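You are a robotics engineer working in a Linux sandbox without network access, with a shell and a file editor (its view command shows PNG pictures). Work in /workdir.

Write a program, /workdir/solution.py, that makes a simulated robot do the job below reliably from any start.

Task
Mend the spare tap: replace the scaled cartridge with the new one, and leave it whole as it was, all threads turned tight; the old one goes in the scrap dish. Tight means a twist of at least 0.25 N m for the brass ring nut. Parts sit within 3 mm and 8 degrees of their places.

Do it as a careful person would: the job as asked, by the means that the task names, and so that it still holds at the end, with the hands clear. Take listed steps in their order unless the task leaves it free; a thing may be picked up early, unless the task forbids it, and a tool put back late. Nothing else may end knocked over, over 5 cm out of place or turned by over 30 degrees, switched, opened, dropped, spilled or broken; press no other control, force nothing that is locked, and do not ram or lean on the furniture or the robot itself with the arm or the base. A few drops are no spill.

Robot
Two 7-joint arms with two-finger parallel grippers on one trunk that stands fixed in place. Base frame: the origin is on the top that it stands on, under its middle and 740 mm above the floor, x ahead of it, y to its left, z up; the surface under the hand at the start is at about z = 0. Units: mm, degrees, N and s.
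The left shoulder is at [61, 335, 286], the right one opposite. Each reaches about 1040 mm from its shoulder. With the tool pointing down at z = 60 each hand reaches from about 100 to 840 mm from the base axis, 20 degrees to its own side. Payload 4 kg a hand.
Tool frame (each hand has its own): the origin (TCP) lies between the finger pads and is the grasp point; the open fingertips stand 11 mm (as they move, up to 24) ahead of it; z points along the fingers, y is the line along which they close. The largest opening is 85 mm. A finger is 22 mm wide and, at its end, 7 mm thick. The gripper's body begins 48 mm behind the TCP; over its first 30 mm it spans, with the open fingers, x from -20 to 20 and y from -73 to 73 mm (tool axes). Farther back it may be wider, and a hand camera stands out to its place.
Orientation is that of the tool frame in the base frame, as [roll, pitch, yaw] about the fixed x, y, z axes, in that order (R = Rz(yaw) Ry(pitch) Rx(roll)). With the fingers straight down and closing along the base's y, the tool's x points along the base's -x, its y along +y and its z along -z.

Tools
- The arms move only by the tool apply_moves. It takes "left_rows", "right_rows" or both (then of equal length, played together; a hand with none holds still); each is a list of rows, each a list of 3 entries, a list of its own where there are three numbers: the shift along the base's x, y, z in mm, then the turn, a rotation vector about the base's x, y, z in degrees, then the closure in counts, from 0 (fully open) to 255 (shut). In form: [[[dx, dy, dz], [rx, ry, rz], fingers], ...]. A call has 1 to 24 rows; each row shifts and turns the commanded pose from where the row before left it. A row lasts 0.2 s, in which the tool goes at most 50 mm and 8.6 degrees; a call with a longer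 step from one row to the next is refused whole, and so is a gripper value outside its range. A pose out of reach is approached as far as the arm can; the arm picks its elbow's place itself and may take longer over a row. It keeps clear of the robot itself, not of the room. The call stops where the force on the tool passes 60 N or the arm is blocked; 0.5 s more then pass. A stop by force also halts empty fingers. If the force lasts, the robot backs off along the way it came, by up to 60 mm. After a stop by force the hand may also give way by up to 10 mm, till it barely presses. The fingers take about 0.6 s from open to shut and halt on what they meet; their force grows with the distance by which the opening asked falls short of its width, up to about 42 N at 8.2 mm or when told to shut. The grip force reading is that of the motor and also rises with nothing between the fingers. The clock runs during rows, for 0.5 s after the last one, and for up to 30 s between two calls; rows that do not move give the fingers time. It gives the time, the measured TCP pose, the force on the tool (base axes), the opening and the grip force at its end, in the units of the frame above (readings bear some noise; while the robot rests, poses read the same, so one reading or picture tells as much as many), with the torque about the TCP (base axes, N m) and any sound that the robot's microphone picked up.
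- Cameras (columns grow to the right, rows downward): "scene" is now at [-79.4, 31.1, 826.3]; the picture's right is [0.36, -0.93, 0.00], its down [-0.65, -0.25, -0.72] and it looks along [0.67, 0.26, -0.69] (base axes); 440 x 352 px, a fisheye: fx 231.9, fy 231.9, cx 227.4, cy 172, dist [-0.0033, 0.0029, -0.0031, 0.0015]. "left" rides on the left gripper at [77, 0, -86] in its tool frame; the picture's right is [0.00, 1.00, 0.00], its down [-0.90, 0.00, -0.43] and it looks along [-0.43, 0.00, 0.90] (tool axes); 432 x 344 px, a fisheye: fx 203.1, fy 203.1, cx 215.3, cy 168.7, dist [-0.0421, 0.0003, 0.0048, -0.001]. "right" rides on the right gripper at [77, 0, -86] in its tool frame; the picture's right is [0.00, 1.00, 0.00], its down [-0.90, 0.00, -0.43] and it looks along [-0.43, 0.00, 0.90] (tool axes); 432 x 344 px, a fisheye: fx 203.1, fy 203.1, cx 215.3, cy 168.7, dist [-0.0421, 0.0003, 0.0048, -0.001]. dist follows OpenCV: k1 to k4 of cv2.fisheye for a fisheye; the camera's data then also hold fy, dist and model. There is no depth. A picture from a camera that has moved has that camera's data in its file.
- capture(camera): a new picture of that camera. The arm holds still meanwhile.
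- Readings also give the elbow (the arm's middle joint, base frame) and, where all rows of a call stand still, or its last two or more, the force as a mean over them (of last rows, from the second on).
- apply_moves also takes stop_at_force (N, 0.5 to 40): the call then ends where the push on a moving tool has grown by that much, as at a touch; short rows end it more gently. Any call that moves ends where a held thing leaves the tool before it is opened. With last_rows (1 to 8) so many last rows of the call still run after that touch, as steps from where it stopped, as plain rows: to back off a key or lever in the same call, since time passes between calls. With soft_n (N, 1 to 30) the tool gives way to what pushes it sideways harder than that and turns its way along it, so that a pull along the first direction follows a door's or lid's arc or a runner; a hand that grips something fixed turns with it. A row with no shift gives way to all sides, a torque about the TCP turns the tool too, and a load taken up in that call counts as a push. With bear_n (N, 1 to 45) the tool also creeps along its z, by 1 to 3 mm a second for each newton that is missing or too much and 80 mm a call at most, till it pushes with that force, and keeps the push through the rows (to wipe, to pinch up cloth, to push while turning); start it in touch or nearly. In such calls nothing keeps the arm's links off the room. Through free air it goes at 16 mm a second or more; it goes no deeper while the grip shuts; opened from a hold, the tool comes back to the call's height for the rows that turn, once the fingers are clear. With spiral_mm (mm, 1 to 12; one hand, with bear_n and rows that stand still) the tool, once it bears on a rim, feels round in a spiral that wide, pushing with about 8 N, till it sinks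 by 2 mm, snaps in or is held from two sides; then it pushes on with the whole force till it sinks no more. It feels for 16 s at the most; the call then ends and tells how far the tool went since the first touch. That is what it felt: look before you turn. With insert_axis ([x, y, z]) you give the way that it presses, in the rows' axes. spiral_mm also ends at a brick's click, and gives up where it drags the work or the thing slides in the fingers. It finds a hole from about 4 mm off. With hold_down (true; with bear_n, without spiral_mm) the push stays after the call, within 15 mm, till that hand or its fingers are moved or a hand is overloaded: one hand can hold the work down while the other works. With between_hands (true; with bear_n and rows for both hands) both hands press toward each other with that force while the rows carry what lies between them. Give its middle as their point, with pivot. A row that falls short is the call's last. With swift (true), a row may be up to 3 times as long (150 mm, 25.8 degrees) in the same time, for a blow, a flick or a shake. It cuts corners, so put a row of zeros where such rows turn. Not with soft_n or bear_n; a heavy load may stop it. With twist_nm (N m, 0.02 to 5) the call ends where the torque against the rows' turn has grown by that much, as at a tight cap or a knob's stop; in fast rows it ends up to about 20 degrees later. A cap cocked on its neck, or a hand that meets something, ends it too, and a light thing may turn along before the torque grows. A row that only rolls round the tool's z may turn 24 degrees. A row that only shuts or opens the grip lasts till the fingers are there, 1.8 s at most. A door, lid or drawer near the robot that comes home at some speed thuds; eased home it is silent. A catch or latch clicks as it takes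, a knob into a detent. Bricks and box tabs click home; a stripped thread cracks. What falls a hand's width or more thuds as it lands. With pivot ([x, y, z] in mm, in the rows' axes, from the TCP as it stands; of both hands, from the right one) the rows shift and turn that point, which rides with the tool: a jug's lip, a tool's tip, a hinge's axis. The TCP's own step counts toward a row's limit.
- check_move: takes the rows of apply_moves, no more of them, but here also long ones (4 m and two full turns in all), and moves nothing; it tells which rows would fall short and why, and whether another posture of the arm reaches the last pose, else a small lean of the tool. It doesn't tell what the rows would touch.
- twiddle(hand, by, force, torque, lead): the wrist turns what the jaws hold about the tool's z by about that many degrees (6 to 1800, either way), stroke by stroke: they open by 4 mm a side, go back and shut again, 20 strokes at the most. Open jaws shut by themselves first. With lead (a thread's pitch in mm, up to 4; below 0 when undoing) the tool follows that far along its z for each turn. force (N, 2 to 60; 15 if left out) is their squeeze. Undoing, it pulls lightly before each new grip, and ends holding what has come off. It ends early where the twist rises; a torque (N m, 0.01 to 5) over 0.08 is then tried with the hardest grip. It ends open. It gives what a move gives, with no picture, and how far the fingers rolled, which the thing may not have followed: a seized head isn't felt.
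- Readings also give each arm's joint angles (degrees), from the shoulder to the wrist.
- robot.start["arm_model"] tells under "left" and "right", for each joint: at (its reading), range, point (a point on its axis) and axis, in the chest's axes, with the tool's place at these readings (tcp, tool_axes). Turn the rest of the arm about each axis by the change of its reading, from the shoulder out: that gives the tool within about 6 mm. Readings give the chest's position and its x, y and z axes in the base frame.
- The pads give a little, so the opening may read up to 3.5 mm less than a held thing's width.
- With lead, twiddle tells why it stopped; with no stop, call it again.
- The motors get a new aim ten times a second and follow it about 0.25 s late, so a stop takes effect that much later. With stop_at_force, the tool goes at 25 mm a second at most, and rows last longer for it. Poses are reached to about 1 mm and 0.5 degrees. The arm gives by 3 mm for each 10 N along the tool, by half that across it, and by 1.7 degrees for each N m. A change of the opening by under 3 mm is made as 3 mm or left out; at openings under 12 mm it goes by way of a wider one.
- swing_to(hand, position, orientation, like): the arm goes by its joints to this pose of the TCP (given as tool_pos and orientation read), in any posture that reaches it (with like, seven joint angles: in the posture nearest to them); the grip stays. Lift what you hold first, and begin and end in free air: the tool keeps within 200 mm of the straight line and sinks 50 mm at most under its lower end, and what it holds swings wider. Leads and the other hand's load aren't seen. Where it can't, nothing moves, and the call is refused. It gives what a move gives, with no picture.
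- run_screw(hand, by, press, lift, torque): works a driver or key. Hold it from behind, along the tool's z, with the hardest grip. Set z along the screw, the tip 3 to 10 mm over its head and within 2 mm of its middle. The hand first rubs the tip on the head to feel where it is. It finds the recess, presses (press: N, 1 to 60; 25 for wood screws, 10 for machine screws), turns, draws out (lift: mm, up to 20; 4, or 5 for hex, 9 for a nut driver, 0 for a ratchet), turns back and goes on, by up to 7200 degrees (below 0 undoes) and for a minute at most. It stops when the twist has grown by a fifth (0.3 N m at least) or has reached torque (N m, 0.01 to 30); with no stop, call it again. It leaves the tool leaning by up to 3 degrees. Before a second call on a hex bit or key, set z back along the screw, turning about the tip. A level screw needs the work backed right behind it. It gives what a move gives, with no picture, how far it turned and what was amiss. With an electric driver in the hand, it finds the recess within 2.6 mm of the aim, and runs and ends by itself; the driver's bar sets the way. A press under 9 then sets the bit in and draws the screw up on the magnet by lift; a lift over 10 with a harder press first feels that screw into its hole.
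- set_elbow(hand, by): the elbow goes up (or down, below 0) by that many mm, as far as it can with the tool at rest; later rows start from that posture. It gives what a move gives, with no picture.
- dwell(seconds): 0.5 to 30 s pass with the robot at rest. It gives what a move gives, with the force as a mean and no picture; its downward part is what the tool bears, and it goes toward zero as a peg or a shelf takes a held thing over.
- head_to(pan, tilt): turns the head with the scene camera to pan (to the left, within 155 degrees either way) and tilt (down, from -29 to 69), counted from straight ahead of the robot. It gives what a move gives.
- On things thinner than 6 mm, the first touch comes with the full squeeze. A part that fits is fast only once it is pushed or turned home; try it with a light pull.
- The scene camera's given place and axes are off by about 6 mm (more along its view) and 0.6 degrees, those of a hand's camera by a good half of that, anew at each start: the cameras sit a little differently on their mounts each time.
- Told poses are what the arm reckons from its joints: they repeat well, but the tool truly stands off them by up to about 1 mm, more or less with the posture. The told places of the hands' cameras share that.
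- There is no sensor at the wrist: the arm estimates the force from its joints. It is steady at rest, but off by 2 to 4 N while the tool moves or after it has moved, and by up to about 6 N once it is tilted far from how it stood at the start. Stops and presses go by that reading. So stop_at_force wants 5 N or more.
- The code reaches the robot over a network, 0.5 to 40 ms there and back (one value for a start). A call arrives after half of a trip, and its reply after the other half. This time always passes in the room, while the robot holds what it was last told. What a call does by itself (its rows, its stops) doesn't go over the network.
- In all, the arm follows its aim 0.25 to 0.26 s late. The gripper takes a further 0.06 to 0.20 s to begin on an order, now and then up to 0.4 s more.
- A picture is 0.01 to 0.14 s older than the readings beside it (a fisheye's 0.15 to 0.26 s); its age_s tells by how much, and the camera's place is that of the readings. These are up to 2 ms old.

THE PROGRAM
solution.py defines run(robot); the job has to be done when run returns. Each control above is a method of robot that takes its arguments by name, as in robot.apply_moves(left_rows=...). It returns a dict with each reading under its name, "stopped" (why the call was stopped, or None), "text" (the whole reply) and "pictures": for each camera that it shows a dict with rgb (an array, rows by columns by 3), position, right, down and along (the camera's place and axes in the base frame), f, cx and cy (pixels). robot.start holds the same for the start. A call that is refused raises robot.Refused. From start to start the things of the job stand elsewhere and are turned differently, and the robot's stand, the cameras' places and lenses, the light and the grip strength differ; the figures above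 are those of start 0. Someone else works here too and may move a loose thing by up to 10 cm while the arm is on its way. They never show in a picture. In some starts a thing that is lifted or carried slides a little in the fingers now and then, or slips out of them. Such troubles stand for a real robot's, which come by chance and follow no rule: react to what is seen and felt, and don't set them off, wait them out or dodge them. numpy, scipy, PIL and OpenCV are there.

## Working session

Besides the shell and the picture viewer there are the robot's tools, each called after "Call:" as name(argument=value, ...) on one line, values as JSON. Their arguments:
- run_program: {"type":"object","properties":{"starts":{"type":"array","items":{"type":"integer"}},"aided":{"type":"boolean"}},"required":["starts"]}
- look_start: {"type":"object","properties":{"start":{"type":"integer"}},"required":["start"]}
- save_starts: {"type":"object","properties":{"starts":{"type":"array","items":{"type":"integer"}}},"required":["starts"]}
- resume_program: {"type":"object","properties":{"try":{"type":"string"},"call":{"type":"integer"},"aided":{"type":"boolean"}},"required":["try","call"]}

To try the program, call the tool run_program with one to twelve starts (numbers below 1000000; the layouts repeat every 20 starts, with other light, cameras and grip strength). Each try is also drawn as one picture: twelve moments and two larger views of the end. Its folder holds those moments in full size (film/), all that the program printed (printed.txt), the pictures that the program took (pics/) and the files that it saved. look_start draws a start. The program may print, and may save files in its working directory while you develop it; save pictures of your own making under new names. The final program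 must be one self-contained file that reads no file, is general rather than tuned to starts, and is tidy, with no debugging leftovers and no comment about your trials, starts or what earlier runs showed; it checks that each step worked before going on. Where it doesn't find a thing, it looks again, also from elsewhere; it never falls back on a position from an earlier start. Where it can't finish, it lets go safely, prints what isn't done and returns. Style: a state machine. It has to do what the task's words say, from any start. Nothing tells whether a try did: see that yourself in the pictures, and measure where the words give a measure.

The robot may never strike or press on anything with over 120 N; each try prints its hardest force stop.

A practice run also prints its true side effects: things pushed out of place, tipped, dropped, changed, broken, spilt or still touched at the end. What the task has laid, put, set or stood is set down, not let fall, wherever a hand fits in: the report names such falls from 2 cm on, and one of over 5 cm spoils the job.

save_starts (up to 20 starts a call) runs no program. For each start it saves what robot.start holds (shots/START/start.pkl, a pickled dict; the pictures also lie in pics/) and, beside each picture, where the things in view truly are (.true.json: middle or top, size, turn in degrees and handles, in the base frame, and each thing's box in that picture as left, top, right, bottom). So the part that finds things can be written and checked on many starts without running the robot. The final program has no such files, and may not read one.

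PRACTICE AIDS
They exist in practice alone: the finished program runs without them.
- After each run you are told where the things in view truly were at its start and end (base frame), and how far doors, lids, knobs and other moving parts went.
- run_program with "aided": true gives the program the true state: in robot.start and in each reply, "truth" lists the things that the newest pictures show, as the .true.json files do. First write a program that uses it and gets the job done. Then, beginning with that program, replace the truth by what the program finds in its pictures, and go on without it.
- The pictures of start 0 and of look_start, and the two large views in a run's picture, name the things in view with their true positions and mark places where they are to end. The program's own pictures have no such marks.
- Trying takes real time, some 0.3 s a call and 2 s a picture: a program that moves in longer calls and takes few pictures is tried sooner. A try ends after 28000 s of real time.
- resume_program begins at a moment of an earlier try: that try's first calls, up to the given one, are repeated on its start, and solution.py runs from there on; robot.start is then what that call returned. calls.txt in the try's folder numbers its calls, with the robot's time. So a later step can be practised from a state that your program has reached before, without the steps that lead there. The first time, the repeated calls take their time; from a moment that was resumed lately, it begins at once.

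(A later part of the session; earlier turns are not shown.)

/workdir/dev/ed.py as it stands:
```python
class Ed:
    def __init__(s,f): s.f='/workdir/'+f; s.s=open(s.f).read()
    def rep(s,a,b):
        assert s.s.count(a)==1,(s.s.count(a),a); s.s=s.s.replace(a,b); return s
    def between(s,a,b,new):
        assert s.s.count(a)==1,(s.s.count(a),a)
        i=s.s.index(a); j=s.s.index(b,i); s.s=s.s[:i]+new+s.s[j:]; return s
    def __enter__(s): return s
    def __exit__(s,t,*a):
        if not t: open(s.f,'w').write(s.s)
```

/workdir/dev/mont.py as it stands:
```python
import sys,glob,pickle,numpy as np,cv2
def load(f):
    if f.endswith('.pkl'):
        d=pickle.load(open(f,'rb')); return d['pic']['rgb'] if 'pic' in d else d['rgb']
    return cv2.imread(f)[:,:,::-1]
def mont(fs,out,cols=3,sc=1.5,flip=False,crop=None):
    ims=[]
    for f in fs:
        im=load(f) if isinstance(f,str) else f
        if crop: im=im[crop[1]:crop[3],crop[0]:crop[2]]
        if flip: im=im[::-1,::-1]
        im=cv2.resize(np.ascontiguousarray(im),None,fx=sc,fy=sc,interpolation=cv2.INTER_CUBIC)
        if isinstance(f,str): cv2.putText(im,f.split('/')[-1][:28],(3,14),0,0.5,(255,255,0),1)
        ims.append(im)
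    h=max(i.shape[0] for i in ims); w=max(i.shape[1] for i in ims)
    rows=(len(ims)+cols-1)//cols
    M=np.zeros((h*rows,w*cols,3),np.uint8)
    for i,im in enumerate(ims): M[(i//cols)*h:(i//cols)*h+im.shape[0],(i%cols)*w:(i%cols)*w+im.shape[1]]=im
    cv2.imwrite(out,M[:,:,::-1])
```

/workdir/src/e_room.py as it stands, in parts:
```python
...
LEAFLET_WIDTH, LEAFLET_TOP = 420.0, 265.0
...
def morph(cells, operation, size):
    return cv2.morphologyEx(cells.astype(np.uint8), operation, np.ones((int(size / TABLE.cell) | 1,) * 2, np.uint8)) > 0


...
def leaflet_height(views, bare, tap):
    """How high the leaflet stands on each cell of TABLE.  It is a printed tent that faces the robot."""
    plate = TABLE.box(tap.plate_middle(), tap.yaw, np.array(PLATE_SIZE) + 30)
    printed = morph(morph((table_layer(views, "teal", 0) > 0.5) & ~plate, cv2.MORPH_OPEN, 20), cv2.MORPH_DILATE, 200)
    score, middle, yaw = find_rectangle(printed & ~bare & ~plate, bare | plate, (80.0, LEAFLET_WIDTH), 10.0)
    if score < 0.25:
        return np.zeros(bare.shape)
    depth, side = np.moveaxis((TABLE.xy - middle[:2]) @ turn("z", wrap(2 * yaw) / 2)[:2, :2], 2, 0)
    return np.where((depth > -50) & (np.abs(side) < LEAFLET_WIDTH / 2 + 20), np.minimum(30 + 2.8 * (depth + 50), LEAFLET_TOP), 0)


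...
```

```bash
cd /workdir && sed -n 330,600p src/g_job.py; cat dev/tail.py dev/build.sh dev/t38.py dev/f.sh
```

```text
        raise Trouble("it does not get tight")

    def press(self):
        """Feel with the fingertips that the part is home, and push it there if it snaps on."""
        hand, part = self.hand, self.part
        home = part.crown + fingertip(part.span)
        hand.go(at(hand.place, home + 14), unwound(self.tap.yaw + 180, hand.place) if part is NUT else None)
        hand.open(part.span)
        self.check_tap()
        hand.go(at(self.tap.place, home + 10))
        hand.lower(home - 6)
        if part in (DOME, HANDLE):
            hand.rest(12, bear_n=32)
        error = hand.place[2] - home
        if abs(error) > 3:
            raise Trouble("it is not home")
        self.where[part] = FITTED
        hand.nudge(14)
        hand.rise()
        return self.choose

    def finish(self):
        """Take the hand clear."""
        self.hand.open(85)
        self.hand.travel(at(self.tap.place, 330), self.tap.yaw + 180)
        print("The tap is mended.")

    def recover(self):
        """Get the hands clear after a trouble, and go on from where the parts are."""
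        hand = self.hand
        if not hand.loaded and self.helper.closure == 255 and self.helper.opening > 4:
            return self.take_back
        self.dismiss_helper()
        if hand.loaded:
            hand.rise()
            return self.park
        if self.where.get(self.part) is HELD:
            self.where[self.part] = LOST
        hand.open(min(hand.opening + 16, 85))
        hand.rise()
        if self.misses % 2 == 0:
            hand.go_home()
        return self.choose if self.table else self.survey

    def give_up(self):
        """Rest whatever is held, let go of it, and tell what is left to do."""
        for hand in (self.hand, self.helper):
            with suppress(Trouble, self.robot.Refused):
                if hand.closure == 255 and hand.opening > 4:
                    hand.lower(10, 5.0)
                hand.open(85)
                hand.rise()
        for part, where in self.where.items():
            if where is not (SCRAPPED if part is OLD else FITTED):
                print(f"Not done: the {part.name} is {where if isinstance(where, str) else 'on the table'}.")

    # ------------------------------------------------------------ looking

    def others(self):
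        """The poses of the parts on the table, but for the one that is being worked on."""
        return [pose for part, pose in self.where.items() if isinstance(pose, Pose) and part is not self.part]

    def room(self):
        return Room(self.table, self.tap, self.dish, self.others())

    def look_out(self, lookout):
        self.hand.travel(np.array(lookout[0], float), lookout[1])

    def seek(self, find, name):
        """Look over the table from several places."""
        for lookout in LOOKOUTS:
            self.look_out(lookout)
            found = find(self.hand.look())
            if found:
                return found
        raise Trouble(f"the {name} is not to be seen")

    def sightings(self, view, within, expected=None):
        """The poses that a view may show for the part on these cells of TABLE."""
        hidden = self.room().hidden_from(view.place, expected and expected.ground)
        return [self.doubted(pose) for pose in find_poses(view, self.part, hidden, within, self.table.floor, expected)]

    def doubted(self, pose):
        """The pose with a lower score where it was wrongly seen before, or where another part lies."""
        wrong = [other for other in self.mistaken if other.part is pose.part] + 2 * self.others()
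        return replace(pose, score=pose.score - 0.1 * sum(apart(other.ground, pose.ground) < 25 for other in wrong))

    def lose(self, pose, reason):
        self.where[self.part] = LOST
        self.mistaken.append(pose)
        raise Trouble(reason)

    def likeliest(self, expected):
        """The best sighting near a pose in a new picture, or None."""
        poses = self.sightings(self.hand.look(), TABLE.disc(expected.ground, 130), expected)
        return max((pose for pose in poses if pose.score > LIKELY + 0.07), key=lambda pose: pose.score, default=None)

    def locate(self, expected):
        """Find the part near where it is expected, with a second look from aside if need be."""
        hand = self.hand
        pose = self.likeliest(expected)
        if not pose:
            hand.go(hand.place + 30 * UP - 40 * heading(hand.phi))
            pose = self.likeliest(expected) or self.lose(expected, "it is not where it was")
        if pose.lying and expected.lying and self.part in (DOME, NUT):    # their two ends look much alike
            pose.yaw = expected.yaw + wrap(2 * (pose.yaw - expected.yaw)) / 2
        self.where[self.part] = pose
        return pose

    def has_moved(self, pose):
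        """Whether the part that should be between the fingers is plainly seen to be elsewhere."""
        seen = self.likeliest(pose)
        if seen and seen.score > SURE and (apart(seen.ground, pose.ground) > 12 or self.part is HANDLE and not seen.matches(pose)):
            self.where[self.part] = seen
        return self.where[self.part] is not pose

    def tap_moved(self):
        """Look at the tap again.  Tells how far it is from where it was thought to be."""
        def find(view):
            rough = find_tap([view], self.tap.yaw)
            return rough and fit_tap([view], rough)[0]

        view = self.hand.look()
        was, self.tap = self.tap, fit_tap([view], self.tap)[0] or find(view) or self.seek(find, "tap")
        return apart(was.place, self.tap.place) + abs(wrap(was.yaw - self.tap.yaw)) / 2

    def check_tap(self):
        """Look at the tap from close by, and be back in the same place if that took a search."""
        hand = self.hand
        place, phi = hand.place, hand.phi
        if self.tap_moved() > 5:
            raise Trouble("the tap has moved")
        if np.linalg.norm(hand.place - place) > 5:
            hand.travel(place, phi)

    # ------------------------------------------------------------ handling

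    def over_tap(self, z, phi):
        facing = phi - self.tap.yaw
        for _ in range(4):
            self.hand.travel(at(self.tap.place, TRAVEL), self.tap.yaw + facing)
            if self.tap_moved() < 5 and apart(self.hand.place, self.tap.place) < 10:
                self.hand.go(at(self.tap.place, z))
                if self.tap_moved() < 2 and apart(self.hand.place, self.tap.place) < 10:
                    return
        raise Trouble("the tap does not stay in its place")

    def lift(self, pose, tilt=None):
        """Carry up a part that is to be set down in this pose, with the tool's tilt as it is or as given."""
        hand = self.hand
        hand.loaded, self.where[self.part], self.misses = True, HELD, 0
        self.held, self.facing, self.held_tilt = pose, pose.yaw - hand.phi, hand.tilt if tilt is None else tilt
        hand.rise()

    def roll_helper(self, roll):
        self.helper.roll(roll - self.helper_roll, 10.0)
        self.helper_roll = roll

    def dismiss_helper(self):
        if self.helper_roll is not None:
            self.helper.open(55)
            self.helper.slide(70 * LEFTWARD)
            self.roll_helper(0.0)
            self.helper.go(LEFT_REST, -90.0, 0.0)
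            self.helper_roll = None

    def regrip_nut(self, lift, side):
        hand = self.hand
        hand.open(NUT.width + 13)
        hand.roll(outward(self.tap.place) + side - hand.phi, 15.0)
        hand.go(at(self.tap.place, NUT.seat + NUT.hold + lift))
        if not hand.grip(NUT.width):
            raise Trouble("the fingers did not close on it")

    def follows_pull(self):
        hand = self.hand
        z = hand.place[2]
        if not hand.nudge(9, 3.0, stop_at_force=13) and hand.place[2] > z + 6:
            return True
        hand.nudge(z - hand.place[2] - 2)
        return False

    def unscrew(self, risen):
        """Half a turn at a time, drawing the nut up as it goes, until it follows a pull."""
        for _ in range(14):
            self.regrip_nut(min(risen, THREAD_LENGTH), -90)
            self.hand.nudge(1.5)
            self.hand.roll(180, 12.0)
            risen += THREAD_PITCH / 2
            if risen >= THREAD_LENGTH and self.follows_pull():
                return
        raise Trouble("it does not come free")

    def put_down(self, *tilts):
        """Set the held part down where the hand also has room at these other tilts."""
        hand, tilts = self.hand, (self.held_tilt, *tilts)
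        for spot, phi in self.room().free_spots(self.held, self.facing, tilts, self.tap.place)[:30]:
            above, phi = at(spot, TRAVEL), unwound(phi, spot)
            pose = Pose(self.part, spot, phi + self.facing, self.held.roll)
            if hand.reaches((above, phi, tilts[0]), *[(pose.grip(phi, tilt), phi, tilt) for tilt in tilts]):
                break
        else:
            raise Trouble("there is no free place for it")
        grip = pose.grip(phi, tilts[0])
        hand.travel(at(grip, TRAVEL), phi, tilts[0])
        try:
            self.set_down(grip)
        except Trouble:
            self.table.bare &= ~TABLE.disc(spot, 20)
            raise
        self.where[self.part] = pose
        return pose

    def set_down(self, place):
        """Lower the held part until it rests, with the TCP near this place, and let go."""
        hand = self.hand
        hand.go(place + 40 * UP, step=25.0)
        if not hand.lower(0) or hand.place[2] > place[2] + 32:
            raise Trouble("it finds no footing")
        hand.open(hand.opening + 16)

    def dish_spot(self):
        """A place in the dish, and the phi and tilt that reach it with the cartridge least tipped."""
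        phi = outward(self.dish.place)
        for tip in (0, 8, -8, 16, -16, 24, -24, 32, -32):
            for shift in (0, 15):
                spot, tilt = self.dish.place + shift * heading(phi), self.held_tilt + tip
                if in_reach(spot + self.held.hold * UP, phi, tilt) and in_reach(at(spot, TRAVEL), phi, tilt):
                    return spot, phi, tilt
        raise Trouble("the dish is out of reach")

    def plan_grip(self, pose):
        """The phi and tilt of a grip, and the roll to a second one that centres the part.

        That roll is None for a makeshift grip, after which the part is to be set down again.
        """
        room, grip = self.room(), pose.grip(0, 0)

        def worth(phi, tilt):
            gap = room.hand_gap(pose.grip(phi, tilt), phi, tilt, pose.opening)
            return float(gap) - 0.02 * abs(wrap(phi - outward(grip))) - 0.3 * abs(tilt)

        if pose.part is HANDLE:
            phis = pose.yaw + np.add.outer([0, 180], [0] if pose.lying else [0, 20, -20, 40, -40]).ravel()
            direct = [(worth(pose.yaw + 180, 0), pose.yaw + 180, 0.0, 0.0)]
        elif pose.lying:
            phis, direct = pose.yaw + np.array([-90, 90]), []
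        else:
            phis = outward(grip) + np.arange(-135.0, 136.0, 15.0)
            direct = [(min(worth(phi, 0), worth(phi + 90, 0), worth(phi + 45, 0) + 5), phi, 0.0, 90.0) for phi in phis[:-6] if pose.part is not OLD]
        makeshift = [(worth(phi, tilt), phi, tilt, None) for phi in phis for tilt in np.arange(-40.0, 31.0, 10.0)]
        choices = [choice for choice in sorted(direct, key=itemgetter(0), reverse=True) if choice[0] > 3][:4]
        choices += [choice for choice in sorted(makeshift, key=itemgetter(0), reverse=True) if choice[0] > -50][:20]
        skipped = min(self.misses // 2, len(choices) // 2)
        for _, phi, tilt, second in choices[skipped:] + choices[:skipped]:
            phi = unwound(phi, grip)
            if self.hand.reaches((at(grip, TRAVEL), phi, tilt), (grip, phi, tilt), (grip, phi + (second or 0), tilt)):
                return phi, tilt, second
        self.lose(pose, "it is out of reach")


def run(robot):
    Job(robot).run()


# ======== DEV
import pickle as _pk, time as _tm
SLIPS=4; SLIP_P=dict(handle=.35,dome=.35,ring=.4,scaled=.9,new=.5)
_S=dict(state='',truth={},job=None,t0=_tm.time(),n=0)
def _log(*a):
    with open('log.txt','a') as f: print(*a,file=f)
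def _name(part,T):
    key={HANDLE:'handle',DOME:'dome',NUT:'nut',OLD:'scaled',NEW:'new cart'}[part]
    return next((T[k] for k in T if key in k and 'goal' not in k and 'centre' in T[k]),None)
class _Robot:
    def __init__(s,r): s.r=r; s.start=r.start; s.Refused=r.Refused
    def __getattr__(s,k): return getattr(s.r,k)
    def check_move(s,**k):
        r=s.r.check_move(**k); _S['n']+=1
        if 'short' in r['text']: _log(_S['n'],'  CHECK',r['text'][:200])
        return r
    def apply_moves(s,**k):
        j=_S['job']
        if DEV_EXTRA and j.hand.loaded and 'right_rows' in k and len(k)==1 and _S.get('load')!=id(j.held):
            _S['load']=id(j.held); _S['keep']=j.held; _S['at']=None
            rng=_S.setdefault('rng',np.random.default_rng(int(abs(s.start['right_tool_pos'][0]*1000+s.start['pictures']['right']['rgb'].sum()))+DEV_EXTRA))
            c=_S.setdefault('slips',Counter())
            if c[j.stage()]<1 and sum(c.values())<SLIPS and rng.random()<SLIP_P[j.part.name.split()[0]]: _S['at']=int(rng.choice([1,2,3,5,7,9,12])); c[j.stage()]+=1
        if DEV_EXTRA and j.hand.loaded and _S.get('at') is not None and 'right_rows' in k and len(k)==1:
            rows=k['right_rows']; n=_S['at']; _S['at']-=len(rows)
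            if n<=len(rows):
                _S['at']=None; z=[[0,0,0],[0,0,0]]
                s.r.apply_moves(right_rows=rows[:max(n,1)]+[z+[int(3*(85.1-j.hand.opening-5))]]*3); _S['n']+=1; _log('>>> INJECTED SLIP')
                s.r.apply_moves(right_rows=[z+[int(3*(85.1-j.hand.opening-5))]]); k=dict(right_rows=[z+[255]])
        r=s.r.apply_moves(**k); _S['n']+=1
        h='right' if 'right_rows' in k else 'left'
        rows=k[h+'_rows']; d=np.sum([x[0] for x in rows],0); a=np.sum([x[1] for x in rows],0)
        ex=[l for l in r['text'].split('\n') if not l.startswith(('clock','left_','right_','chest','head')) and 'joints allow' not in l and 'as much as' not in l and 'so far' not in l]
        _log(f"{_S['n']} {r['clock']:.0f} {'L ' if h=='left' else ''}{_S['state']} d{np.round(d,1).tolist()} a{a[2]:.0f} g{rows[0][2]}",{x:y for x,y in k.items() if x!=h+'_rows'} or '','p',r[h+'_tool_pos'],'F',r[h+'_contact_force'],'Tz',r[h+'_ft_torque'][2],'w',r[h+'_grip_width'],'j',np.round(r[h+'_joint angles'])[[0,1,2,6]].astype(int).tolist(),'STOP' if r['stopped'] else '',ex or '')
        return r
    def swing_to(s,**k):
        r=s.r.swing_to(**k); _S['n']+=1; h=k['hand']; _log(_S['n'],r['clock'],'SWING',h,r[h+'_tool_pos'],r[h+'_joint angles'],r['stopped']); return r
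    def set_elbow(s,**k):
        e0=_S['job'].hand.elbow; p0=_S['job'].hand.place
        try: r=s.r.set_elbow(**k)
        except s.Refused as x: _log('ELBOW refused',x); raise
        _S['n']+=1; _log(_S['n'],r['clock'],'ELBOW',e0,r['right_elbow'],np.round(r['right_tool_pos']-p0,1),r['stopped'],[l for l in r['text'].split('\n') if 'elbow' in l and not l.startswith(('left_','right_'))]); return r
    def capture(s,camera):
        r=s.r.capture(camera=camera); _S['n']+=1; j=_S['job']; h=j.hand
        T={x['name']:x for x in r.get('truth') or []}; _S['truth']=T
        pz=lambda p:(p.ground,p.yaw,p.roll) if isinstance(p,Pose) else p
        m=dict(pic=r['pictures'][camera],truth=r.get('truth'),hand=(h.place,h.axes,h.opening) if camera=='right' else None,mount=h.mount,state=_S['state'],part=j.part and j.part.name,load=h.loaded and j.part.name,tap=j.tap and (j.tap.place,j.tap.yaw),n=_S['n'],where={k.name:pz(v) for k,v in j.where.items()},dish=j.dish and (j.dish.place,j.dish.yaw),bare=j.table and np.packbits(j.table.bare),height=j.table and j.table.height.astype(np.uint16) if 'search' in _S['state'] else None)
        _pk.dump(m,open(f"v{_S['n']:03d}_{_S['state'].replace(':','_')}.pkl",'wb'))
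        t=j.part and _name(j.part,T)
        if t and not h.loaded: _log('   TRUE',j.part.name,t['centre'],'yaw',t['yaw'],'tilt',t['tilt'])
        if h.loaded and t:
            c=np.array(t['centre'])-(34.5*heading(t['yaw']) if j.part is HANDLE else 0)
            _log('   INHAND',j.part.name,'rel',np.round((c-h.place)@h.axes-[0,0,j.part.hold-j.part.height/2],1).tolist(),'tilt',t['tilt'],'yaw',round(wrap(t['yaw']-h.phi)),'z',h.place[2])
        return r
_fp=find_poses
def find_poses(view,part,*a,**k):
    t0=_tm.process_time(); P=_fp(view,part,*a,**k)
    _log('   FOUND',part.name,[(np.round(p.ground,1).tolist(),round(wrap(p.yaw)),p.roll,round(float(p.score),2)) for p in sorted(P,key=lambda p:-p.score)[:3]],f'{_tm.process_time()-t0:.1f}s'); return P
for _k in 'clear_view survey calibrate choose search take_off pick_off park scrap fetch stand_up hand_over take_back offer straighten screw press finish recover give_up'.split():
    def _wrap(f,k):
        def g(self,*a):
            _S['state']=k+':'+(self.part.name.split()[0] if self.part else ''); return f(self,*a)
        g.__name__=k; return g
    if hasattr(Job,_k): setattr(Job,_k,_wrap(getattr(Job,_k),_k))
_tm0=Job.tap_moved
def _tm1(self):
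    d=_tm0(self); T=_S['truth'].get('spare mixer tap')
    _log('   TAP moved',round(d,2),np.round(self.tap.place[:2],1).tolist(),T and np.round((self.tap.place-np.array(T['centre'])+35*heading(T['yaw']))[:2],1).tolist()); return d
Job.tap_moved=_tm1
_print=print
def print(*a,**k):
    _print(*a,**k)
    if 'file' not in k: _log('>>>',*a)
if DEV_EXTRA:
    _lift=Job.lift
    def _lift2(self,pose,tilt=None):
        _lift(self,pose,tilt)
        if self.part is HANDLE and self.where[OLD] is SCRAPPED and _S['state'].startswith('fetch') and not pose.roll:
            e=float(np.random.default_rng().uniform(-18,18)); self.facing+=e; _log('>>> INJECTED YAW',e)
    Job.lift=_lift2
def run(robot):
    _pk.dump({k:v for k,v in robot.start.items()},open('start.pkl','wb'))
    j=Job(_Robot(robot)); _S['job']=j
    try: j.run()
    finally: print('real',round(_tm.time()-_S['t0']),'calls',_S['n'])
#!/bin/bash
# build.sh final | dev [extra]
cd /workdir
if [ "$1" = final ]; then cat src/[a-g]_*.py > solution.py
else (cat src/[a-g]_*.py; echo "DEV_EXTRA=${2:-0}"; cat dev/tail.py; [ -n "$3" ] && cat dev/$3) > solution.py; fi
python3 -c "import ast;ast.parse(open('solution.py').read())" && wc -l solution.py
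from t37 import *
import lib
def leaf(V):
    for v in V[3:]:
        if 'spare tap leaflet' in v.T: return v.T['spare tap leaflet']
def runs():
    seen=set()
    for r in sorted(glob.glob('runs/0[2-9]?_start*'),reverse=True):
        s=r.split('start')[1]
        if (s in seen and s!='302') or not os.path.exists(r+'/start.pkl') or not glob.glob(r+'/v*search*.pkl'): continue
        seen.add(s); yield r
LAST=[0]; _fr=lib.find_rectangle
def _f(*a):
    LAST[0]=_fr(*a); return LAST[0]
lib.find_rectangle=_f
if __name__=='__main__':
    ims=[]
    for r in runs():
        try: V=views_of(r)
        except Exception as e: continue
        t=leaf(V)
        if not t: continue
        T=Table(V,tap_of(V)); res=LAST[0]; e=(res[1]+56.5*heading(wrap(2*res[2])/2)-t['centre'])[:2]; print(r[5:],round(res[0],2),e.round(),round(wrap(2*(res[2]-t['yaw']+90))/2),t['size'],end=' | '); u=(TABLE.xy-t['centre'][:2])@turn('z',t['yaw'])[:2,:2]
        H=np.where(np.abs(u[...,0])<210,265*(1-np.abs(u[...,1])/96.5),0).clip(0)
        miss=((H>40)&(T.height<0.6*H)&(TABLE.xy[...,0]<t['centre'][0]+20)).sum()*16/100
        inner=(TABLE.xy[...,0]>140)&(TABLE.xy[...,0]<560)&(np.abs(TABLE.xy[...,1]+50)<480)&~TABLE.box(np.array(t['centre']),t['yaw'],(520,260))
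        false=((T.height>=45)&inner).sum()*16/100; nb=(~T.bare&inner).sum()*16/100
        if miss>5 or false>20 or len(sys.argv)>1:
            print(r[5:],'miss cm2',round(miss),'false',round(false),'nonbare',round(nb))
            im=np.dstack([T.bare*200,(H>0)*120,np.minimum(T.height,255)])[::-1,::-1].astype(np.uint8).copy(); cv2.putText(im,r[5:],(3,12),0,0.45,(255,255,255),1)
            ims+=[top(V[3]),im]
    if ims: mont(ims[:42],'pics/a.png',6,0.8)
    print(len(list(runs())))
sed "s/{'stop_at_force': \([0-9.]*\)}/sf\1/; s/, /,/g; s/stopped in row.*the torque grew.*/TWIST/; s/d\[0.0,0.0,0.0\] //; s/ a-\?0 / /" | cut -c1-${1:-170}
```

```bash
cd /workdir && export PYTHONPATH=dev:$PYTHONPATH && cat dev/t37.py dev/lib.py && rm -f pics/a.png && time python3 dev/t38.py
```

```text
from t11 import *
def views_of(r):
    st=pickle.load(open(r+'/start.pkl','rb'))
    V=[View(st['pictures']['scene'])]+[View(st['pictures'][h],hand_of(st,h)) for h in('left','right')]
    fs=sorted(glob.glob(r+'/v*survey*.pkl'))[-4:]+sorted(glob.glob(r+'/v*calib*.pkl'))[-5:][:2]
    m=pickle.load(open(sorted(glob.glob(r+'/v*search*.pkl'))[0],'rb'))['mount']
    return V+[load(f,mount=m) for f in fs]
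def tap_of(V): return true_tap(next(v.T for v in V[3:] if 'spare mixer tap' in v.T))
def top(v,layer=None):
    P=TABLE.points(0); return (v.read(v.rgb if layer is None else layer,P)*v.shows(P)[...,None])[::-1,::-1].astype(np.uint8)
if __name__=='__main__':
    V=views_of(sys.argv[1]); ims=[]
    for v in V: ims.append(top(v))
    for v in V:
        s,b=bare_in(v); ims.append(np.dstack([s*80+b*170]*3)[::-1,::-1].astype(np.uint8))
    ims=ims[0:5]+ims[9:14]+ims[5:9]+[ims[0]*0]+ims[14:]
    T=Table(V,tap_of(V)); ims.append(np.dstack([T.bare*200,T.floor*20,np.minimum(T.height,255)])[::-1,::-1].astype(np.uint8))
    mont(ims,'pics/a.png',5,1)
import sys,pickle,glob,time,os
sys.path.insert(0,'/workdir/dev')
from mont import mont
for f in sorted(glob.glob('/workdir/src/[a-e]_*.py')): exec(compile(open(f).read(),f,'exec'))
from geo import start,struth
def hand_of(r,h): return (np.array(r[h+'_tool_pos'],float),Rotation.from_euler('xyz',r[h+'_orientation'],degrees=True).as_matrix(),r[h+'_grip_width'])
def guess_hand(c,w):
    y=np.array(c['right']); a=np.array(c['along']); dn=np.array(c['down']); z=0.9023*a-0.431*dn; R=np.array([np.cross(y,z),y,z]).T
    return (np.array(c['position'])-R@[77,0,-86],R,w)
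def load(f,h='right',mount=np.zeros(6),w=85):
    d=pickle.load(open(f,'rb')); v=View(d['pic'],d.get('hand') or (guess_hand(d['pic'],w) if h else None),mount); v.T={x['name']:x for x in (d.get('truth') or [])}; v.f=f; v.d=d; return v
def true_tap(T):
    t=T['spare mixer tap']; u=heading(t['yaw']); c=[at(t['centre'],0)-35*u]
    return Tap(np.mean(c,0),t['yaw'])
def draw(v,pts=(),s=2,col=(0,255,0),px=()):
    im=cv2.resize(np.clip(v.rgb,0,255).astype(np.uint8),None,fx=s,fy=s,interpolation=cv2.INTER_CUBIC)
    cols=[(0,255,0),(255,0,255),(0,255,255),(255,255,0)]
    for P,c in zip([v.project(np.asarray(p)).reshape(-1,2) for p in pts]+list(px),cols):
        for u in P: cv2.circle(im,tuple(np.rint(((u+0.5)*s-0.5)*16).astype(int)),12,c,-1,cv2.LINE_AA,4)
    return im
np.set_printoptions(precision=2,suppress=True,linewidth=200)
029_start310 0.49 [ -8. -16.] 0 [420.0, 193.0, 265.0] | 029_start309 0.48 [-4. 20.] -1 [420.0, 193.0, 265.0] | 029_start308 0.48 [-7. 17.] -2 [420.0, 193.0, 265.0] | 029_start302 0.47 [ -6. -34.] 0 [420.0, 193.0, 265.0] | 029_start302 miss cm2 12 false 5 nonbare 1203
028_start311 0.43 [-10. -76.] 1 [420.0, 193.0, 265.0] | 028_start311 miss cm2 56 false 27 nonbare 987
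028_start307 0.48 [-8. 13.] 0 [420.0, 193.0, 265.0] | 028_start306 0.47 [-4. 30.] 2 [420.0, 193.0, 265.0] | 028_start306 miss cm2 10 false 0 nonbare 958
028_start305 0.44 [ -6. -41.] 1 [420.0, 193.0, 265.0] | 028_start305 miss cm2 20 false 3 nonbare 1019
028_start304 0.48 [-8. 10.] 1 [420.0, 193.0, 265.0] | 028_start303 0.47 [-7. 18.] 1 [420.0, 193.0, 265.0] | 028_start302 0.47 [ -6. -34.] 0 [420.0, 193.0, 265.0] | 028_start302 miss cm2 12 false 5 nonbare 1197
028_start301 0.49 [-3. 12.] 0 [420.0, 193.0, 265.0] | 028_start300 0.46 [ -4. -24.] -2 [420.0, 193.0, 265.0] | 027_start117 0.49 [-5. 19.] 1 [420.0, 193.0, 265.0] | 027_start115 0.46 [-6. 27.] -3 [420.0, 193.0, 265.0] | 027_start115 miss cm2 8 false 0 nonbare 1340
027_start112 0.48 [-6. 17.] 0 [420.0, 193.0, 265.0] | 027_start11 0.44 [ -6. -28.] 1 [420.0, 193.0, 265.0] | 027_start11 miss cm2 8 false 0 nonbare 1097
027_start109 0.47 [-8. 20.] -1 [420.0, 193.0, 265.0] | 027_start107 0.49 [-8.  9.] 0 [420.0, 193.0, 265.0] | 027_start106 0.47 [-4. 26.] 2 [420.0, 193.0, 265.0] | 027_start106 miss cm2 5 false 0 nonbare 1373
027_start101 0.49 [-3. 16.] 0 [420.0, 193.0, 265.0] | 026_start5 0.45 [-10. -41.] 1 [420.0, 193.0, 265.0] | 026_start5 miss cm2 20 false 4 nonbare 888
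026_start214 0.47 [-6. 18.] -2 [420.0, 193.0, 265.0] | 026_start213 0.47 [ -7. -24.] -1 [420.0, 193.0, 265.0] | 026_start208 0.47 [-7. 16.] -2 [420.0, 193.0, 265.0] | 026_start207 0.49 [-4. 13.] 0 [420.0, 193.0, 265.0] | 026_start206 0.47 [-4. 26.] 1 [420.0, 193.0, 265.0] | 026_start206 miss cm2 5 false 0 nonbare 1219
026_start204 0.47 [-8. 10.] -3 [420.0, 193.0, 265.0] | 026_start203 0.46 [-10.  10.] -3 [420.0, 193.0, 265.0] | 026_start202 0.47 [-2. 30.] 0 [420.0, 193.0, 265.0] | 026_start202 miss cm2 9 false 0 nonbare 949
026_start200 0.48 [-8. 12.] -2 [420.0, 193.0, 265.0] | 026_start18 0.46 [ -2. -36.] 0 [420.0, 193.0, 265.0] | 026_start18 miss cm2 18 false 4 nonbare 1400
026_start16 0.47 [-5. 12.] -1 [420.0, 193.0, 265.0] | 024_start119 0.48 [-4. 15.] -1 [420.0, 193.0, 265.0] | 024_start114 0.47 [-6. 26.] 2 [420.0, 193.0, 265.0] | 024_start114 miss cm2 5 false 0 nonbare 958
024_start111 0.43 [-6.  8.] 1 [420.0, 193.0, 265.0] | 024_start110 0.48 [ -8. -12.] 0 [420.0, 193.0, 265.0] | 024_start105 0.46 [-6. 27.] 1 [420.0, 193.0, 265.0] | 024_start105 miss cm2 7 false 0 nonbare 1037
023_start0 0.47 [-8. 16.] -2 [420.0, 193.0, 265.0] | 40
real	0m26.439s
user	0m26.383s
sys	0m0.126s
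```

View /workdir/pics/a.png

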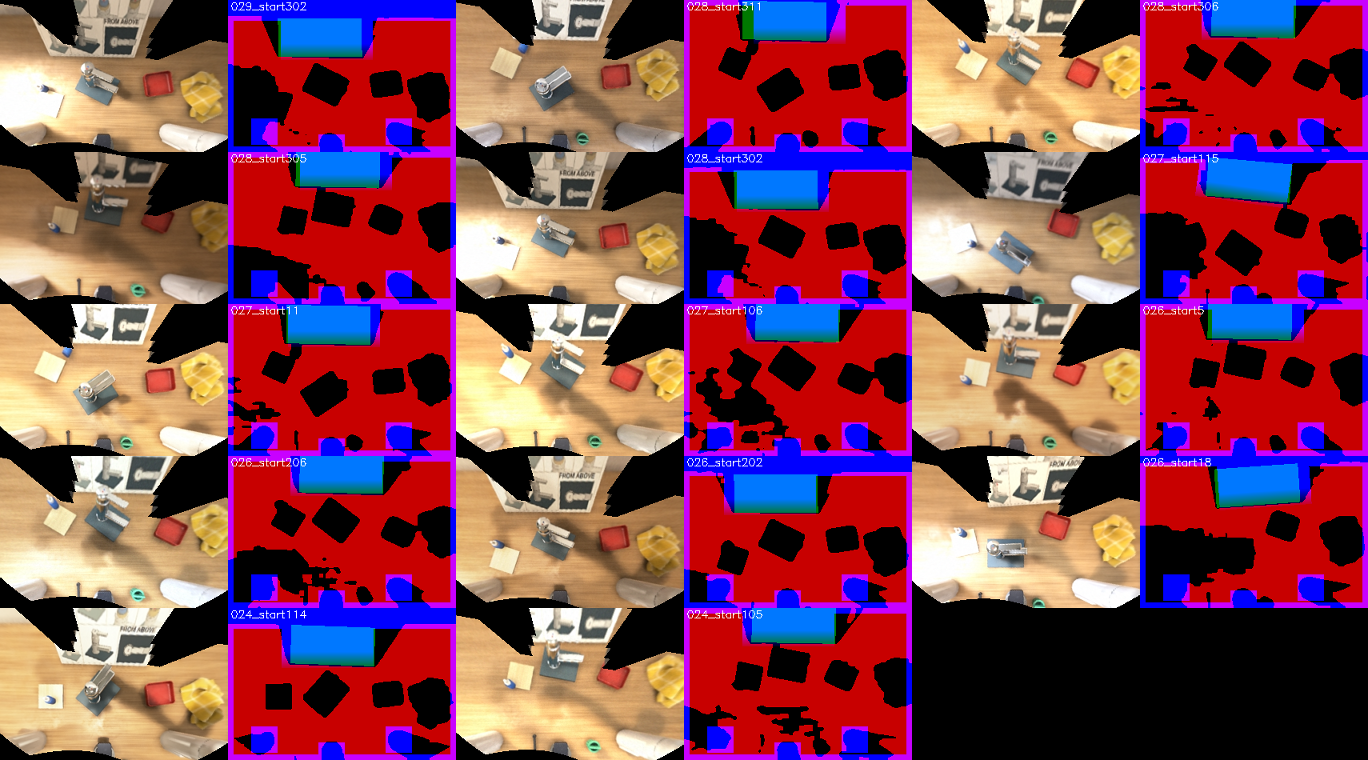

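```bash
cd /workdir && export PYTHONPATH=dev:$PYTHONPATH && python3 - <<'E'
import sys; sys.path.insert(0,'dev')
from ed import Ed
with Ed('src/e_room.py') as e:
    e.rep("""    return np.where((depth > -50) & (np.abs(side) < LEAFLET_WIDTH / 2 + 20), np.minimum(30 + 2.8 * (depth + 50), LEAFLET_TOP), 0)
""","""    covered = (depth > -50) & (np.abs(side) < LEAFLET_WIDTH / 2 + 80) & morph(~bare, cv2.MORPH_DILATE, 16)
    return covered * np.minimum(30 + 2.8 * (depth + 50), LEAFLET_TOP)
""")
E
rm -f pics/a.png; python3 dev/t38.py | tr '|' '\n' | grep -E "miss|^[0-9]+$"
```

```text
(no output)
```

```bash
cd /workdir && export PYTHONPATH=dev:$PYTHONPATH && python3 dev/t38.py all 2>&1| tr '|' '\n' | grep -E "miss|Err" | head -50
```

```text
 029_start310 miss cm2 0 false 0 nonbare 1014
 029_start309 miss cm2 0 false 0 nonbare 897
 029_start308 miss cm2 0 false 4 nonbare 1053
 029_start302 miss cm2 0 false 12 nonbare 1203
 028_start311 miss cm2 0 false 0 nonbare 987
 028_start307 miss cm2 0 false 1 nonbare 808
 028_start306 miss cm2 0 false 0 nonbare 958
 028_start305 miss cm2 0 false 0 nonbare 1019
 028_start304 miss cm2 0 false 0 nonbare 947
 028_start303 miss cm2 0 false 11 nonbare 932
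 028_start302 miss cm2 0 false 10 nonbare 1197
 028_start301 miss cm2 0 false 9 nonbare 954
 028_start300 miss cm2 0 false 0 nonbare 1100
 027_start117 miss cm2 0 false 1 nonbare 826
 027_start115 miss cm2 0 false 2 nonbare 1340
 027_start112 miss cm2 0 false 1 nonbare 853
 027_start11 miss cm2 0 false 0 nonbare 1097
 027_start109 miss cm2 0 false 0 nonbare 876
 027_start107 miss cm2 0 false 0 nonbare 892
 027_start106 miss cm2 0 false 0 nonbare 1373
 027_start101 miss cm2 0 false 6 nonbare 947
 026_start5 miss cm2 0 false 0 nonbare 888
 026_start214 miss cm2 0 false 12 nonbare 957
 026_start213 miss cm2 0 false 8 nonbare 965
 026_start208 miss cm2 0 false 4 nonbare 983
 026_start207 miss cm2 0 false 1 nonbare 816
 026_start206 miss cm2 0 false 0 nonbare 1219
 026_start204 miss cm2 0 false 0 nonbare 1078
 026_start203 miss cm2 0 false 17 nonbare 920
 026_start202 miss cm2 0 false 7 nonbare 949
 026_start200 miss cm2 0 false 0 nonbare 1206
 026_start18 miss cm2 0 false 3 nonbare 1400
 026_start16 miss cm2 0 false 0 nonbare 959
 024_start119 miss cm2 0 false 0 nonbare 950
 024_start114 miss cm2 0 false 4 nonbare 958
 024_start111 miss cm2 0 false 0 nonbare 996
 024_start110 miss cm2 0 false 0 nonbare 986
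 024_start105 miss cm2 0 false 0 nonbare 1037
 023_start0 miss cm2 0 false 0 nonbare 1322
```

```bash
cd /workdir && grep -n -E ">>>" runs/029_start302/log.txt | head; n=$(grep -n "misses the lever" runs/029_start302/log.txt | head -1 | cut -d: -f1); sed -n "$((n-48)),$((n+25))p" runs/029_start302/log.txt | bash dev/f.sh 210
```

```text
49:>>> park (handle): the part slipped out of the fingers
85:>>> hand_over (handle): the left hand misses the lever
243:>>> fetch (new cartridge): the fingers did not close on it
260:>>> search (new cartridge): it is not to be seen
279:>>> search (new cartridge): it is not to be seen
295:>>> search (new cartridge): it is not to be seen
315:>>> search (new cartridge): it is not to be seen
331:>>> search (new cartridge): it is not to be seen
351:>>> search (new cartridge): it is not to be seen
367:>>> search (new cartridge): it is not to be seen
41 73 take_off:handle d[-0.7,0.4,-16.4] g39  p [305.1,57.2,199.7] F [1.0,-1.0,0.2] Tz 0.03 w 72.0 j [58,26,0,6]  
   TRUE handle [291.0,27.0,149.0] yaw -116.0 tilt 0
   TAP moved 0.13 [305.4,57.6] [-0.9,-0.9]
43 75 take_off:handle d[0.0,0.0,-43.7] g39 sf7.0 p [305.1,57.7,154.9] F [0.9,-0.3,0.9] Tz -0.03 w 72.0 j [58,29,0,6]  
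   TRUE handle [291.0,27.0,149.0] yaw -116.0 tilt 0
   TAP moved 0.57 [305.7,58.0] [-0.6,-0.4]
45 76 take_off:handle d[0.6,0.3,1.1] g39  p [305.5,58.3,155.8] F [1.0,0.0,0.2] Tz -0.06 w 72.0 j [58,29,0,6]  
46 78 take_off:handle g255  p [306.7,57.7,156.1] F [3.0,-0.8,0.2] Tz 0.0 w 48.0 j [58,30,0,6]  
47 80 take_off:handle d[0.0,0.0,16.0] g255 sf22 p [305.6,58.2,172.0] F [0.9,0.5,-1.0] Tz -0.15 w 48.0 j [58,28,0,5]  ['heard: pop']
48 81 take_off:handle d[0.0,0.0,43.0] g255  p [305.5,57.6,215.6] F [1.6,-0.9,-0.5] Tz -0.2 w 48.0 j [59,25,2,6]  
50 83 park:handle d[43.1,-104.0,-0.2] a-36 g255  p [348.5,-46.3,215.2] F [0.2,-1.4,-0.4] Tz -0.1 w 48.0 j [53,18,11,-13]  
51 84 park:handle d[43.1,-104.0,-0.2] a-36 g255  p [391.8,-151.0,214.8] F [-0.1,-0.2,1.8] Tz -0.11 w 37.2 j [45,16,21,-30] STOP ['heard: thud','stopped in row 5 (right hand): the held thing left the tool; the c
>>> park (handle): the part slipped out of the fingers
52 86 recover:handle g96  p [391.8,-151.1,214.7] F [-0.1,-0.2,1.8] Tz -0.1 w 53.3 j [45,16,21,-30]  
53 87 search:handle g0  p [391.8,-151.1,214.7] F [-0.1,-0.2,1.8] Tz -0.1 w 85.2 j [45,16,21,-30]  
54 88 search:handle d[-17.2,-21.9,37.6] a36 g0  p [374.7,-173.2,251.9] F [1.8,-0.5,-0.3] Tz -0.2 w 85.2 j [40,10,16,3]  
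55 90 search:handle d[-17.2,-21.9,37.6] a36 g0  p [358.4,-195.0,290.0] F [1.2,-0.6,-0.1] Tz -0.17 w 85.2 j [36,4,12,40]  
56 91 search:handle d[-17.2,-21.9,37.6] a36 g0  p [340.3,-216.8,327.8] F [1.3,-1.1,0.3] Tz -0.09 w 85.2 j [34,-1,11,76]  
57 93 search:handle d[-10.3,-13.2,22.6] a22 g0  p [330.8,-230.0,349.8] F [0.8,-1.7,-0.1] Tz -0.2 w 85.2 j [33,-4,12,99]  
   TRUE handle [352.0,-208.0,34.0] yaw -174.0 tilt 90
   FOUND handle [([382.4,-210.5,0.0],-174,90,0.6),([380.4,-207.8,0.0],-171,90,0.55),([311.8,-207.2,8.0],-5,0,0.35)] 3.6s
60 98 fetch:handle g93  p [330.8,-229.9,349.6] F [0.8,-1.7,-0.1] Tz -0.19 w 54.5 j [33,-4,12,99]  
61 99 fetch:handle d[16.1,6.1,-42.1] a-36 g93  p [346.9,-223.9,307.8] F [1.7,-0.6,0.0] Tz 0.01 w 54.5 j [31,0,11,64]  
62 101 fetch:handle d[16.1,6.1,-42.1] a-36 g93  p [362.3,-217.9,265.5] F [0.5,-0.6,0.5] Tz -0.03 w 54.5 j [31,5,12,30]  
63 102 fetch:handle d[16.1,6.1,-42.1] a-36 g93  p [378.6,-212.1,223.4] F [1.4,-1.0,1.0] Tz 0.03 w 54.5 j [36,10,19,-2]  
64 104 fetch:handle d[3.2,1.2,-8.4] a-7 g93  p [381.5,-210.6,215.1] F [1.3,-0.3,0.8] Tz -0.06 w 54.5 j [36,11,19,-9]  
   TRUE handle [352.0,-208.0,34.0] yaw -174.0 tilt 90
   FOUND handle [([384.3,-210.0,0.0],-175,90,0.76),([385.7,-209.4,8.0],-175,90,0.75),([310.6,-207.0,8.0],-4,0,0.38)] 2.6s
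66 108 fetch:handle d[2.8,0.6,-122.1] a-1 g93  p [384.4,-209.9,93.1] F [1.5,-0.7,-0.8] Tz -0.03 w 54.5 j [32,25,16,-3]  
67 109 fetch:handle g93  p [384.5,-209.8,93.4] F [1.6,-0.6,-0.8] Tz -0.03 w 54.5 j [32,25,16,-3]  
   TRUE handle [352.0,-208.0,34.0] yaw -174.0 tilt 90
   FOUND handle [([386.2,-210.8,0.0],-175,90,0.7),([388.3,-210.8,8.0],-175,90,0.66),([261.8,-199.5,8.0],-15,270,0.4)] 3.5s
69 113 fetch:handle d[1.7,-1.0,0.0] g93  p [386.4,-211.1,93.4] F [1.4,-0.8,-0.6] Tz -0.02 w 54.5 j [32,25,16,-3]  
70 116 fetch:handle d[0.0,0.0,-59.4] g93 sf7.0 p [386.4,-211.4,33.5] F [1.6,-0.2,-0.1] Tz -0.07 w 54.5 j [28,34,11,1]  
   TRUE handle [352.0,-208.0,34.0] yaw -174.0 tilt 90
   FOUND handle [([383.0,-209.6,0.0],-173,90,0.62),([388.2,-209.1,8.0],-173,90,0.58)] 2.0s
72 120 fetch:handle g255  p [387.1,-211.3,33.6] F [1.5,-0.5,1.8] Tz -0.11 w 25.2 j [27,34,10,1]  
73 121 fetch:handle d[0.0,0.0,113.4] g255  p [386.4,-211.1,147.7] F [0.8,0.0,-1.8] Tz -0.26 w 25.2 j [36,19,20,-6]  
74 122 fetch:handle d[0.0,0.0,68.0] g255  p [386.7,-210.7,216.0] F [1.0,-0.6,-0.3] Tz -0.21 w 25.2 j [37,12,20,-10]  
75 124 hand_over:handle d[1.3,27.2,51.5] a-36 g255  p [388.3,-184.4,266.3] F [1.2,0.0,-0.6] Tz -0.09 w 24.7 j [44,10,24,-50]  
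76 125 hand_over:handle d[1.3,27.2,51.5] a-36 g255  p [388.9,-157.1,318.1] F [0.6,0.2,0.1] Tz -0.16 w 24.7 j [50,9,26,-91]  
77 126 hand_over:handle d[0.8,16.3,30.9] a-22 g255  p [390.2,-140.6,349.1] F [1.5,-0.3,-0.6] Tz -0.16 w 24.7 j [52,10,27,-114]  
78 128 hand_over:handle d[-0.2,0.6,0.9] g255  p [390.5,-140.1,350.0] F [1.6,-0.2,-1.1] Tz -0.05 w 24.7 j [48,6,28,-108]  
79 129 L hand_over:handle g90  p [279.6,539.2,400.9] F [0.9,-1.4,0.7] Tz -0.08 w 55.2 j [-2,-3,39,131]  
80 133 L hand_over:handle d[129.0,-527.8,-60.8] g90  p [408.5,11.7,340.2] F [0.8,0.3,1.6] Tz -0.17 w 55.2 j [12,34,15,159]  
81 135 L hand_over:handle g90  p [408.1,11.6,340.7] F [1.9,-0.6,2.1] Tz -0.22 w 55.2 j [11,34,14,68]  
82 137 L hand_over:handle d[-0.0,-70.0,0.0] g90  p [410.0,-52.6,345.0] F [2.4,16.8,7.0] Tz -0.48 w 57.1 j [18,35,9,68]  
83 139 L hand_over:handle g255  p [408.0,-58.7,341.0] F [4.2,-0.6,0.8] Tz -0.79 w 0.0 j [19,35,9,67]  
>>> hand_over (handle): the left hand misses the lever
84 140 L recover:handle g90  p [408.1,-58.7,340.0] F [2.8,-1.2,-1.0] Tz -0.46 w 54.7 j [19,35,9,67]  
85 142 L recover:handle d[0.0,70.0,0.0] g90  p [408.4,11.6,341.0] F [2.5,-1.9,2.1] Tz -0.34 w 54.7 j [12,34,14,69]  
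86 145 L recover:handle g90  p [408.7,11.9,340.7] F [1.4,0.0,2.7] Tz -0.24 w 54.7 j [12,34,15,159]  
87 149 L recover:handle d[-128.7,528.1,59.3] g90  p [279.7,539.2,399.2] F [2.4,-2.0,1.4] Tz -0.11 w 54.7 j [-6,-3,36,131]  
89 150 park:handle g255  p [390.1,-139.9,350.1] F [1.3,-0.6,-0.8] Tz -0.07 w 24.5 j [55,10,31,-114]  
90 154 park:handle d[-250.1,59.9,-135.1] a120 g255  p [139.8,-81.2,214.9] F [1.6,-1.0,0.4] Tz -0.05 w 24.5 j [74,0,2,-43]  
91 156 park:handle d[0.2,1.2,-140.9] g255  p [140.4,-79.8,74.5] F [1.1,-1.0,-0.7] Tz -0.06 w 24.5 j [74,21,4,-37]  
92 161 park:handle d[0.0,0.0,-47.1] g255 sf6.0 p [140.7,-79.7,33.7] F [0.8,-0.5,0.7] Tz 0.03 w 24.5 j [73,29,2,-36] STOP 
93 162 park:handle d[0.0,0.0,-33.7] g255 sf6.0 p [140.7,-79.8,33.7] F [0.9,-0.5,0.6] Tz 0.04 w 24.5 j [73,29,2,-36] STOP 
94 163 park:handle g134  p [140.7,-79.8,33.7] F [1.1,-0.5,0.3] Tz 0.03 w 40.3 j [73,29,2,-36]  
95 166 park:handle d[0.0,0.0,181.3] g134  p [140.3,-80.0,215.8] F [1.4,-0.5,-0.8] Tz -0.2 w 40.3 j [76,0,4,-41]  
96 166 take_off:dome g27  p [140.1,-80.1,215.8] F [1.2,-0.4,-0.5] Tz -0.18 w 76.3 j [76,0,4,-41]  
97 169 take_off:dome d[165.6,138.1,-0.8] a33 g27  p [306.1,58.5,214.2] F [1.1,-1.3,1.2] Tz -0.02 w 76.3 j [62,25,6,8]  
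   TRUE dome cover [307.0,58.0,111.0] yaw -116.0 tilt 0
   TAP moved 0.44 [305.5,57.7] [-0.9,-0.8]
99 170 take_off:dome d[-0.6,-0.8,-52.2] g27  p [305.3,57.8,162.6] F [1.8,-0.7,0.6] Tz -0.13 w 76.3 j [61,29,5,8]  
   TRUE dome cover [307.0,58.0,111.0] yaw -116.0 tilt 0
   TAP moved 0.26 [305.7,57.7] [-0.6,-0.7]
101 172 take_off:dome d[0.0,0.0,-38.6] g27 sf7.0 p [305.7,57.4,123.5] F [1.5,0.3,-1.0] Tz 0.03 w 76.3 j [61,32,5,8]  
   TRUE dome cover [307.0,58.0,111.0] yaw -116.0 tilt 0
   TAP moved 0.26 [305.5,57.6] [-0.8,-0.9]
103 174 take_off:dome d[-0.2,0.2,0.5] g27  p [304.8,57.8,124.5] F [1.3,0.0,-1.0] Tz 0.01 w 76.3 j [61,32,5,8]  
104 175 take_off:dome g255  p [305.5,57.4,125.1] F [3.6,-1.4,-1.0] Tz -0.04 w 52.1 j [61,32,5,8]  ['heard: pop']
105 177 take_off:dome d[0.0,0.0,16.0] g255 sf22 p [305.5,57.2,140.5] F [4.1,0.2,-1.3] Tz -0.26 w 52.1 j [61,30,5,8]  
106 178 take_off:dome d[0.0,0.0,74.5] g255  p [305.0,57.4,215.5] F [2.6,0.1,-1.0] Tz -0.15 w 52.1 j [60,25,4,7]  
```

```bash
cd /workdir && export PYTHONPATH=dev:$PYTHONPATH && cat dev/v.py; ls runs/029_start302/*.pkl | sed -n 10,26p; grep -h "TRUE handle" runs/02[0-9]*/log.txt | awk '{print $5,$NF}' | sort | uniq -c | sort -k3,3n -k2,2n | head -40
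```

```text
import sys; sys.path.insert(0,'/workdir/dev')
from mont import *
import argparse
a=argparse.ArgumentParser(); a.add_argument('f',nargs='+'); a.add_argument('-o',default='pics/a.png'); a.add_argument('-c',type=int,default=3); a.add_argument('-s',type=float,default=1.3); a.add_argument('-n',action='store_true'); a.add_argument('-r',type=int,nargs=4)
x=a.parse_args(); mont(x.f,x.o,x.c,x.s,not x.n,x.r)
runs/029_start302/v025_calibrate_.pkl
runs/029_start302/v028_search_new.pkl
runs/029_start302/v030_search_new.pkl
runs/029_start302/v032_search_new.pkl
runs/029_start302/v036_search_new.pkl
runs/029_start302/v040_take_off_handle.pkl
runs/029_start302/v042_take_off_handle.pkl
runs/029_start302/v044_take_off_handle.pkl
runs/029_start302/v058_search_handle.pkl
runs/029_start302/v065_fetch_handle.pkl
runs/029_start302/v068_fetch_handle.pkl
runs/029_start302/v071_fetch_handle.pkl
runs/029_start302/v098_take_off_dome.pkl
runs/029_start302/v100_take_off_dome.pkl
runs/029_start302/v102_take_off_dome.pkl
runs/029_start302/v121_take_off_ring.pkl
runs/029_start302/v123_take_off_ring.pkl
    422 18.0] 0
    186 149.0] 0
     57 150.0] 0
      1 327.0] 0
      1 326.0] 1
      1 327.0] 2
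      1 86.0] 11
     24 93.0] 12
      6 146.0] 16
      1 345.0] 28
      1 346.0] 28
      1 343.0] 29
      6 115.0] 44
      6 125.0] 72
      1 318.0] 89
     42 19.0] 90
      4 34.0] 90
      1 318.0] 90
      2 339.0] 90
      1 317.0] 91
      1 339.0] 91
      7 20.0] 155
     32 12.0] 174
      1 367.0] 177
      1 367.0] 179
      1 366.0] 180
```

```bash
cd /workdir && export PYTHONPATH=dev:$PYTHONPATH && rm -f pics/a.png && python3 dev/v.py runs/029_start302/v058_search_handle.pkl runs/029_start302/v065_fetch_handle.pkl runs/029_start302/v068_fetch_handle.pkl runs/029_start302/v071_fetch_handle.pkl -c 2 -s 1.6; grep -l "TRUE handle.*20.0\] yaw.*tilt 155" runs/02*/log.txt
```

```text
runs/025_start112/log.txt
```

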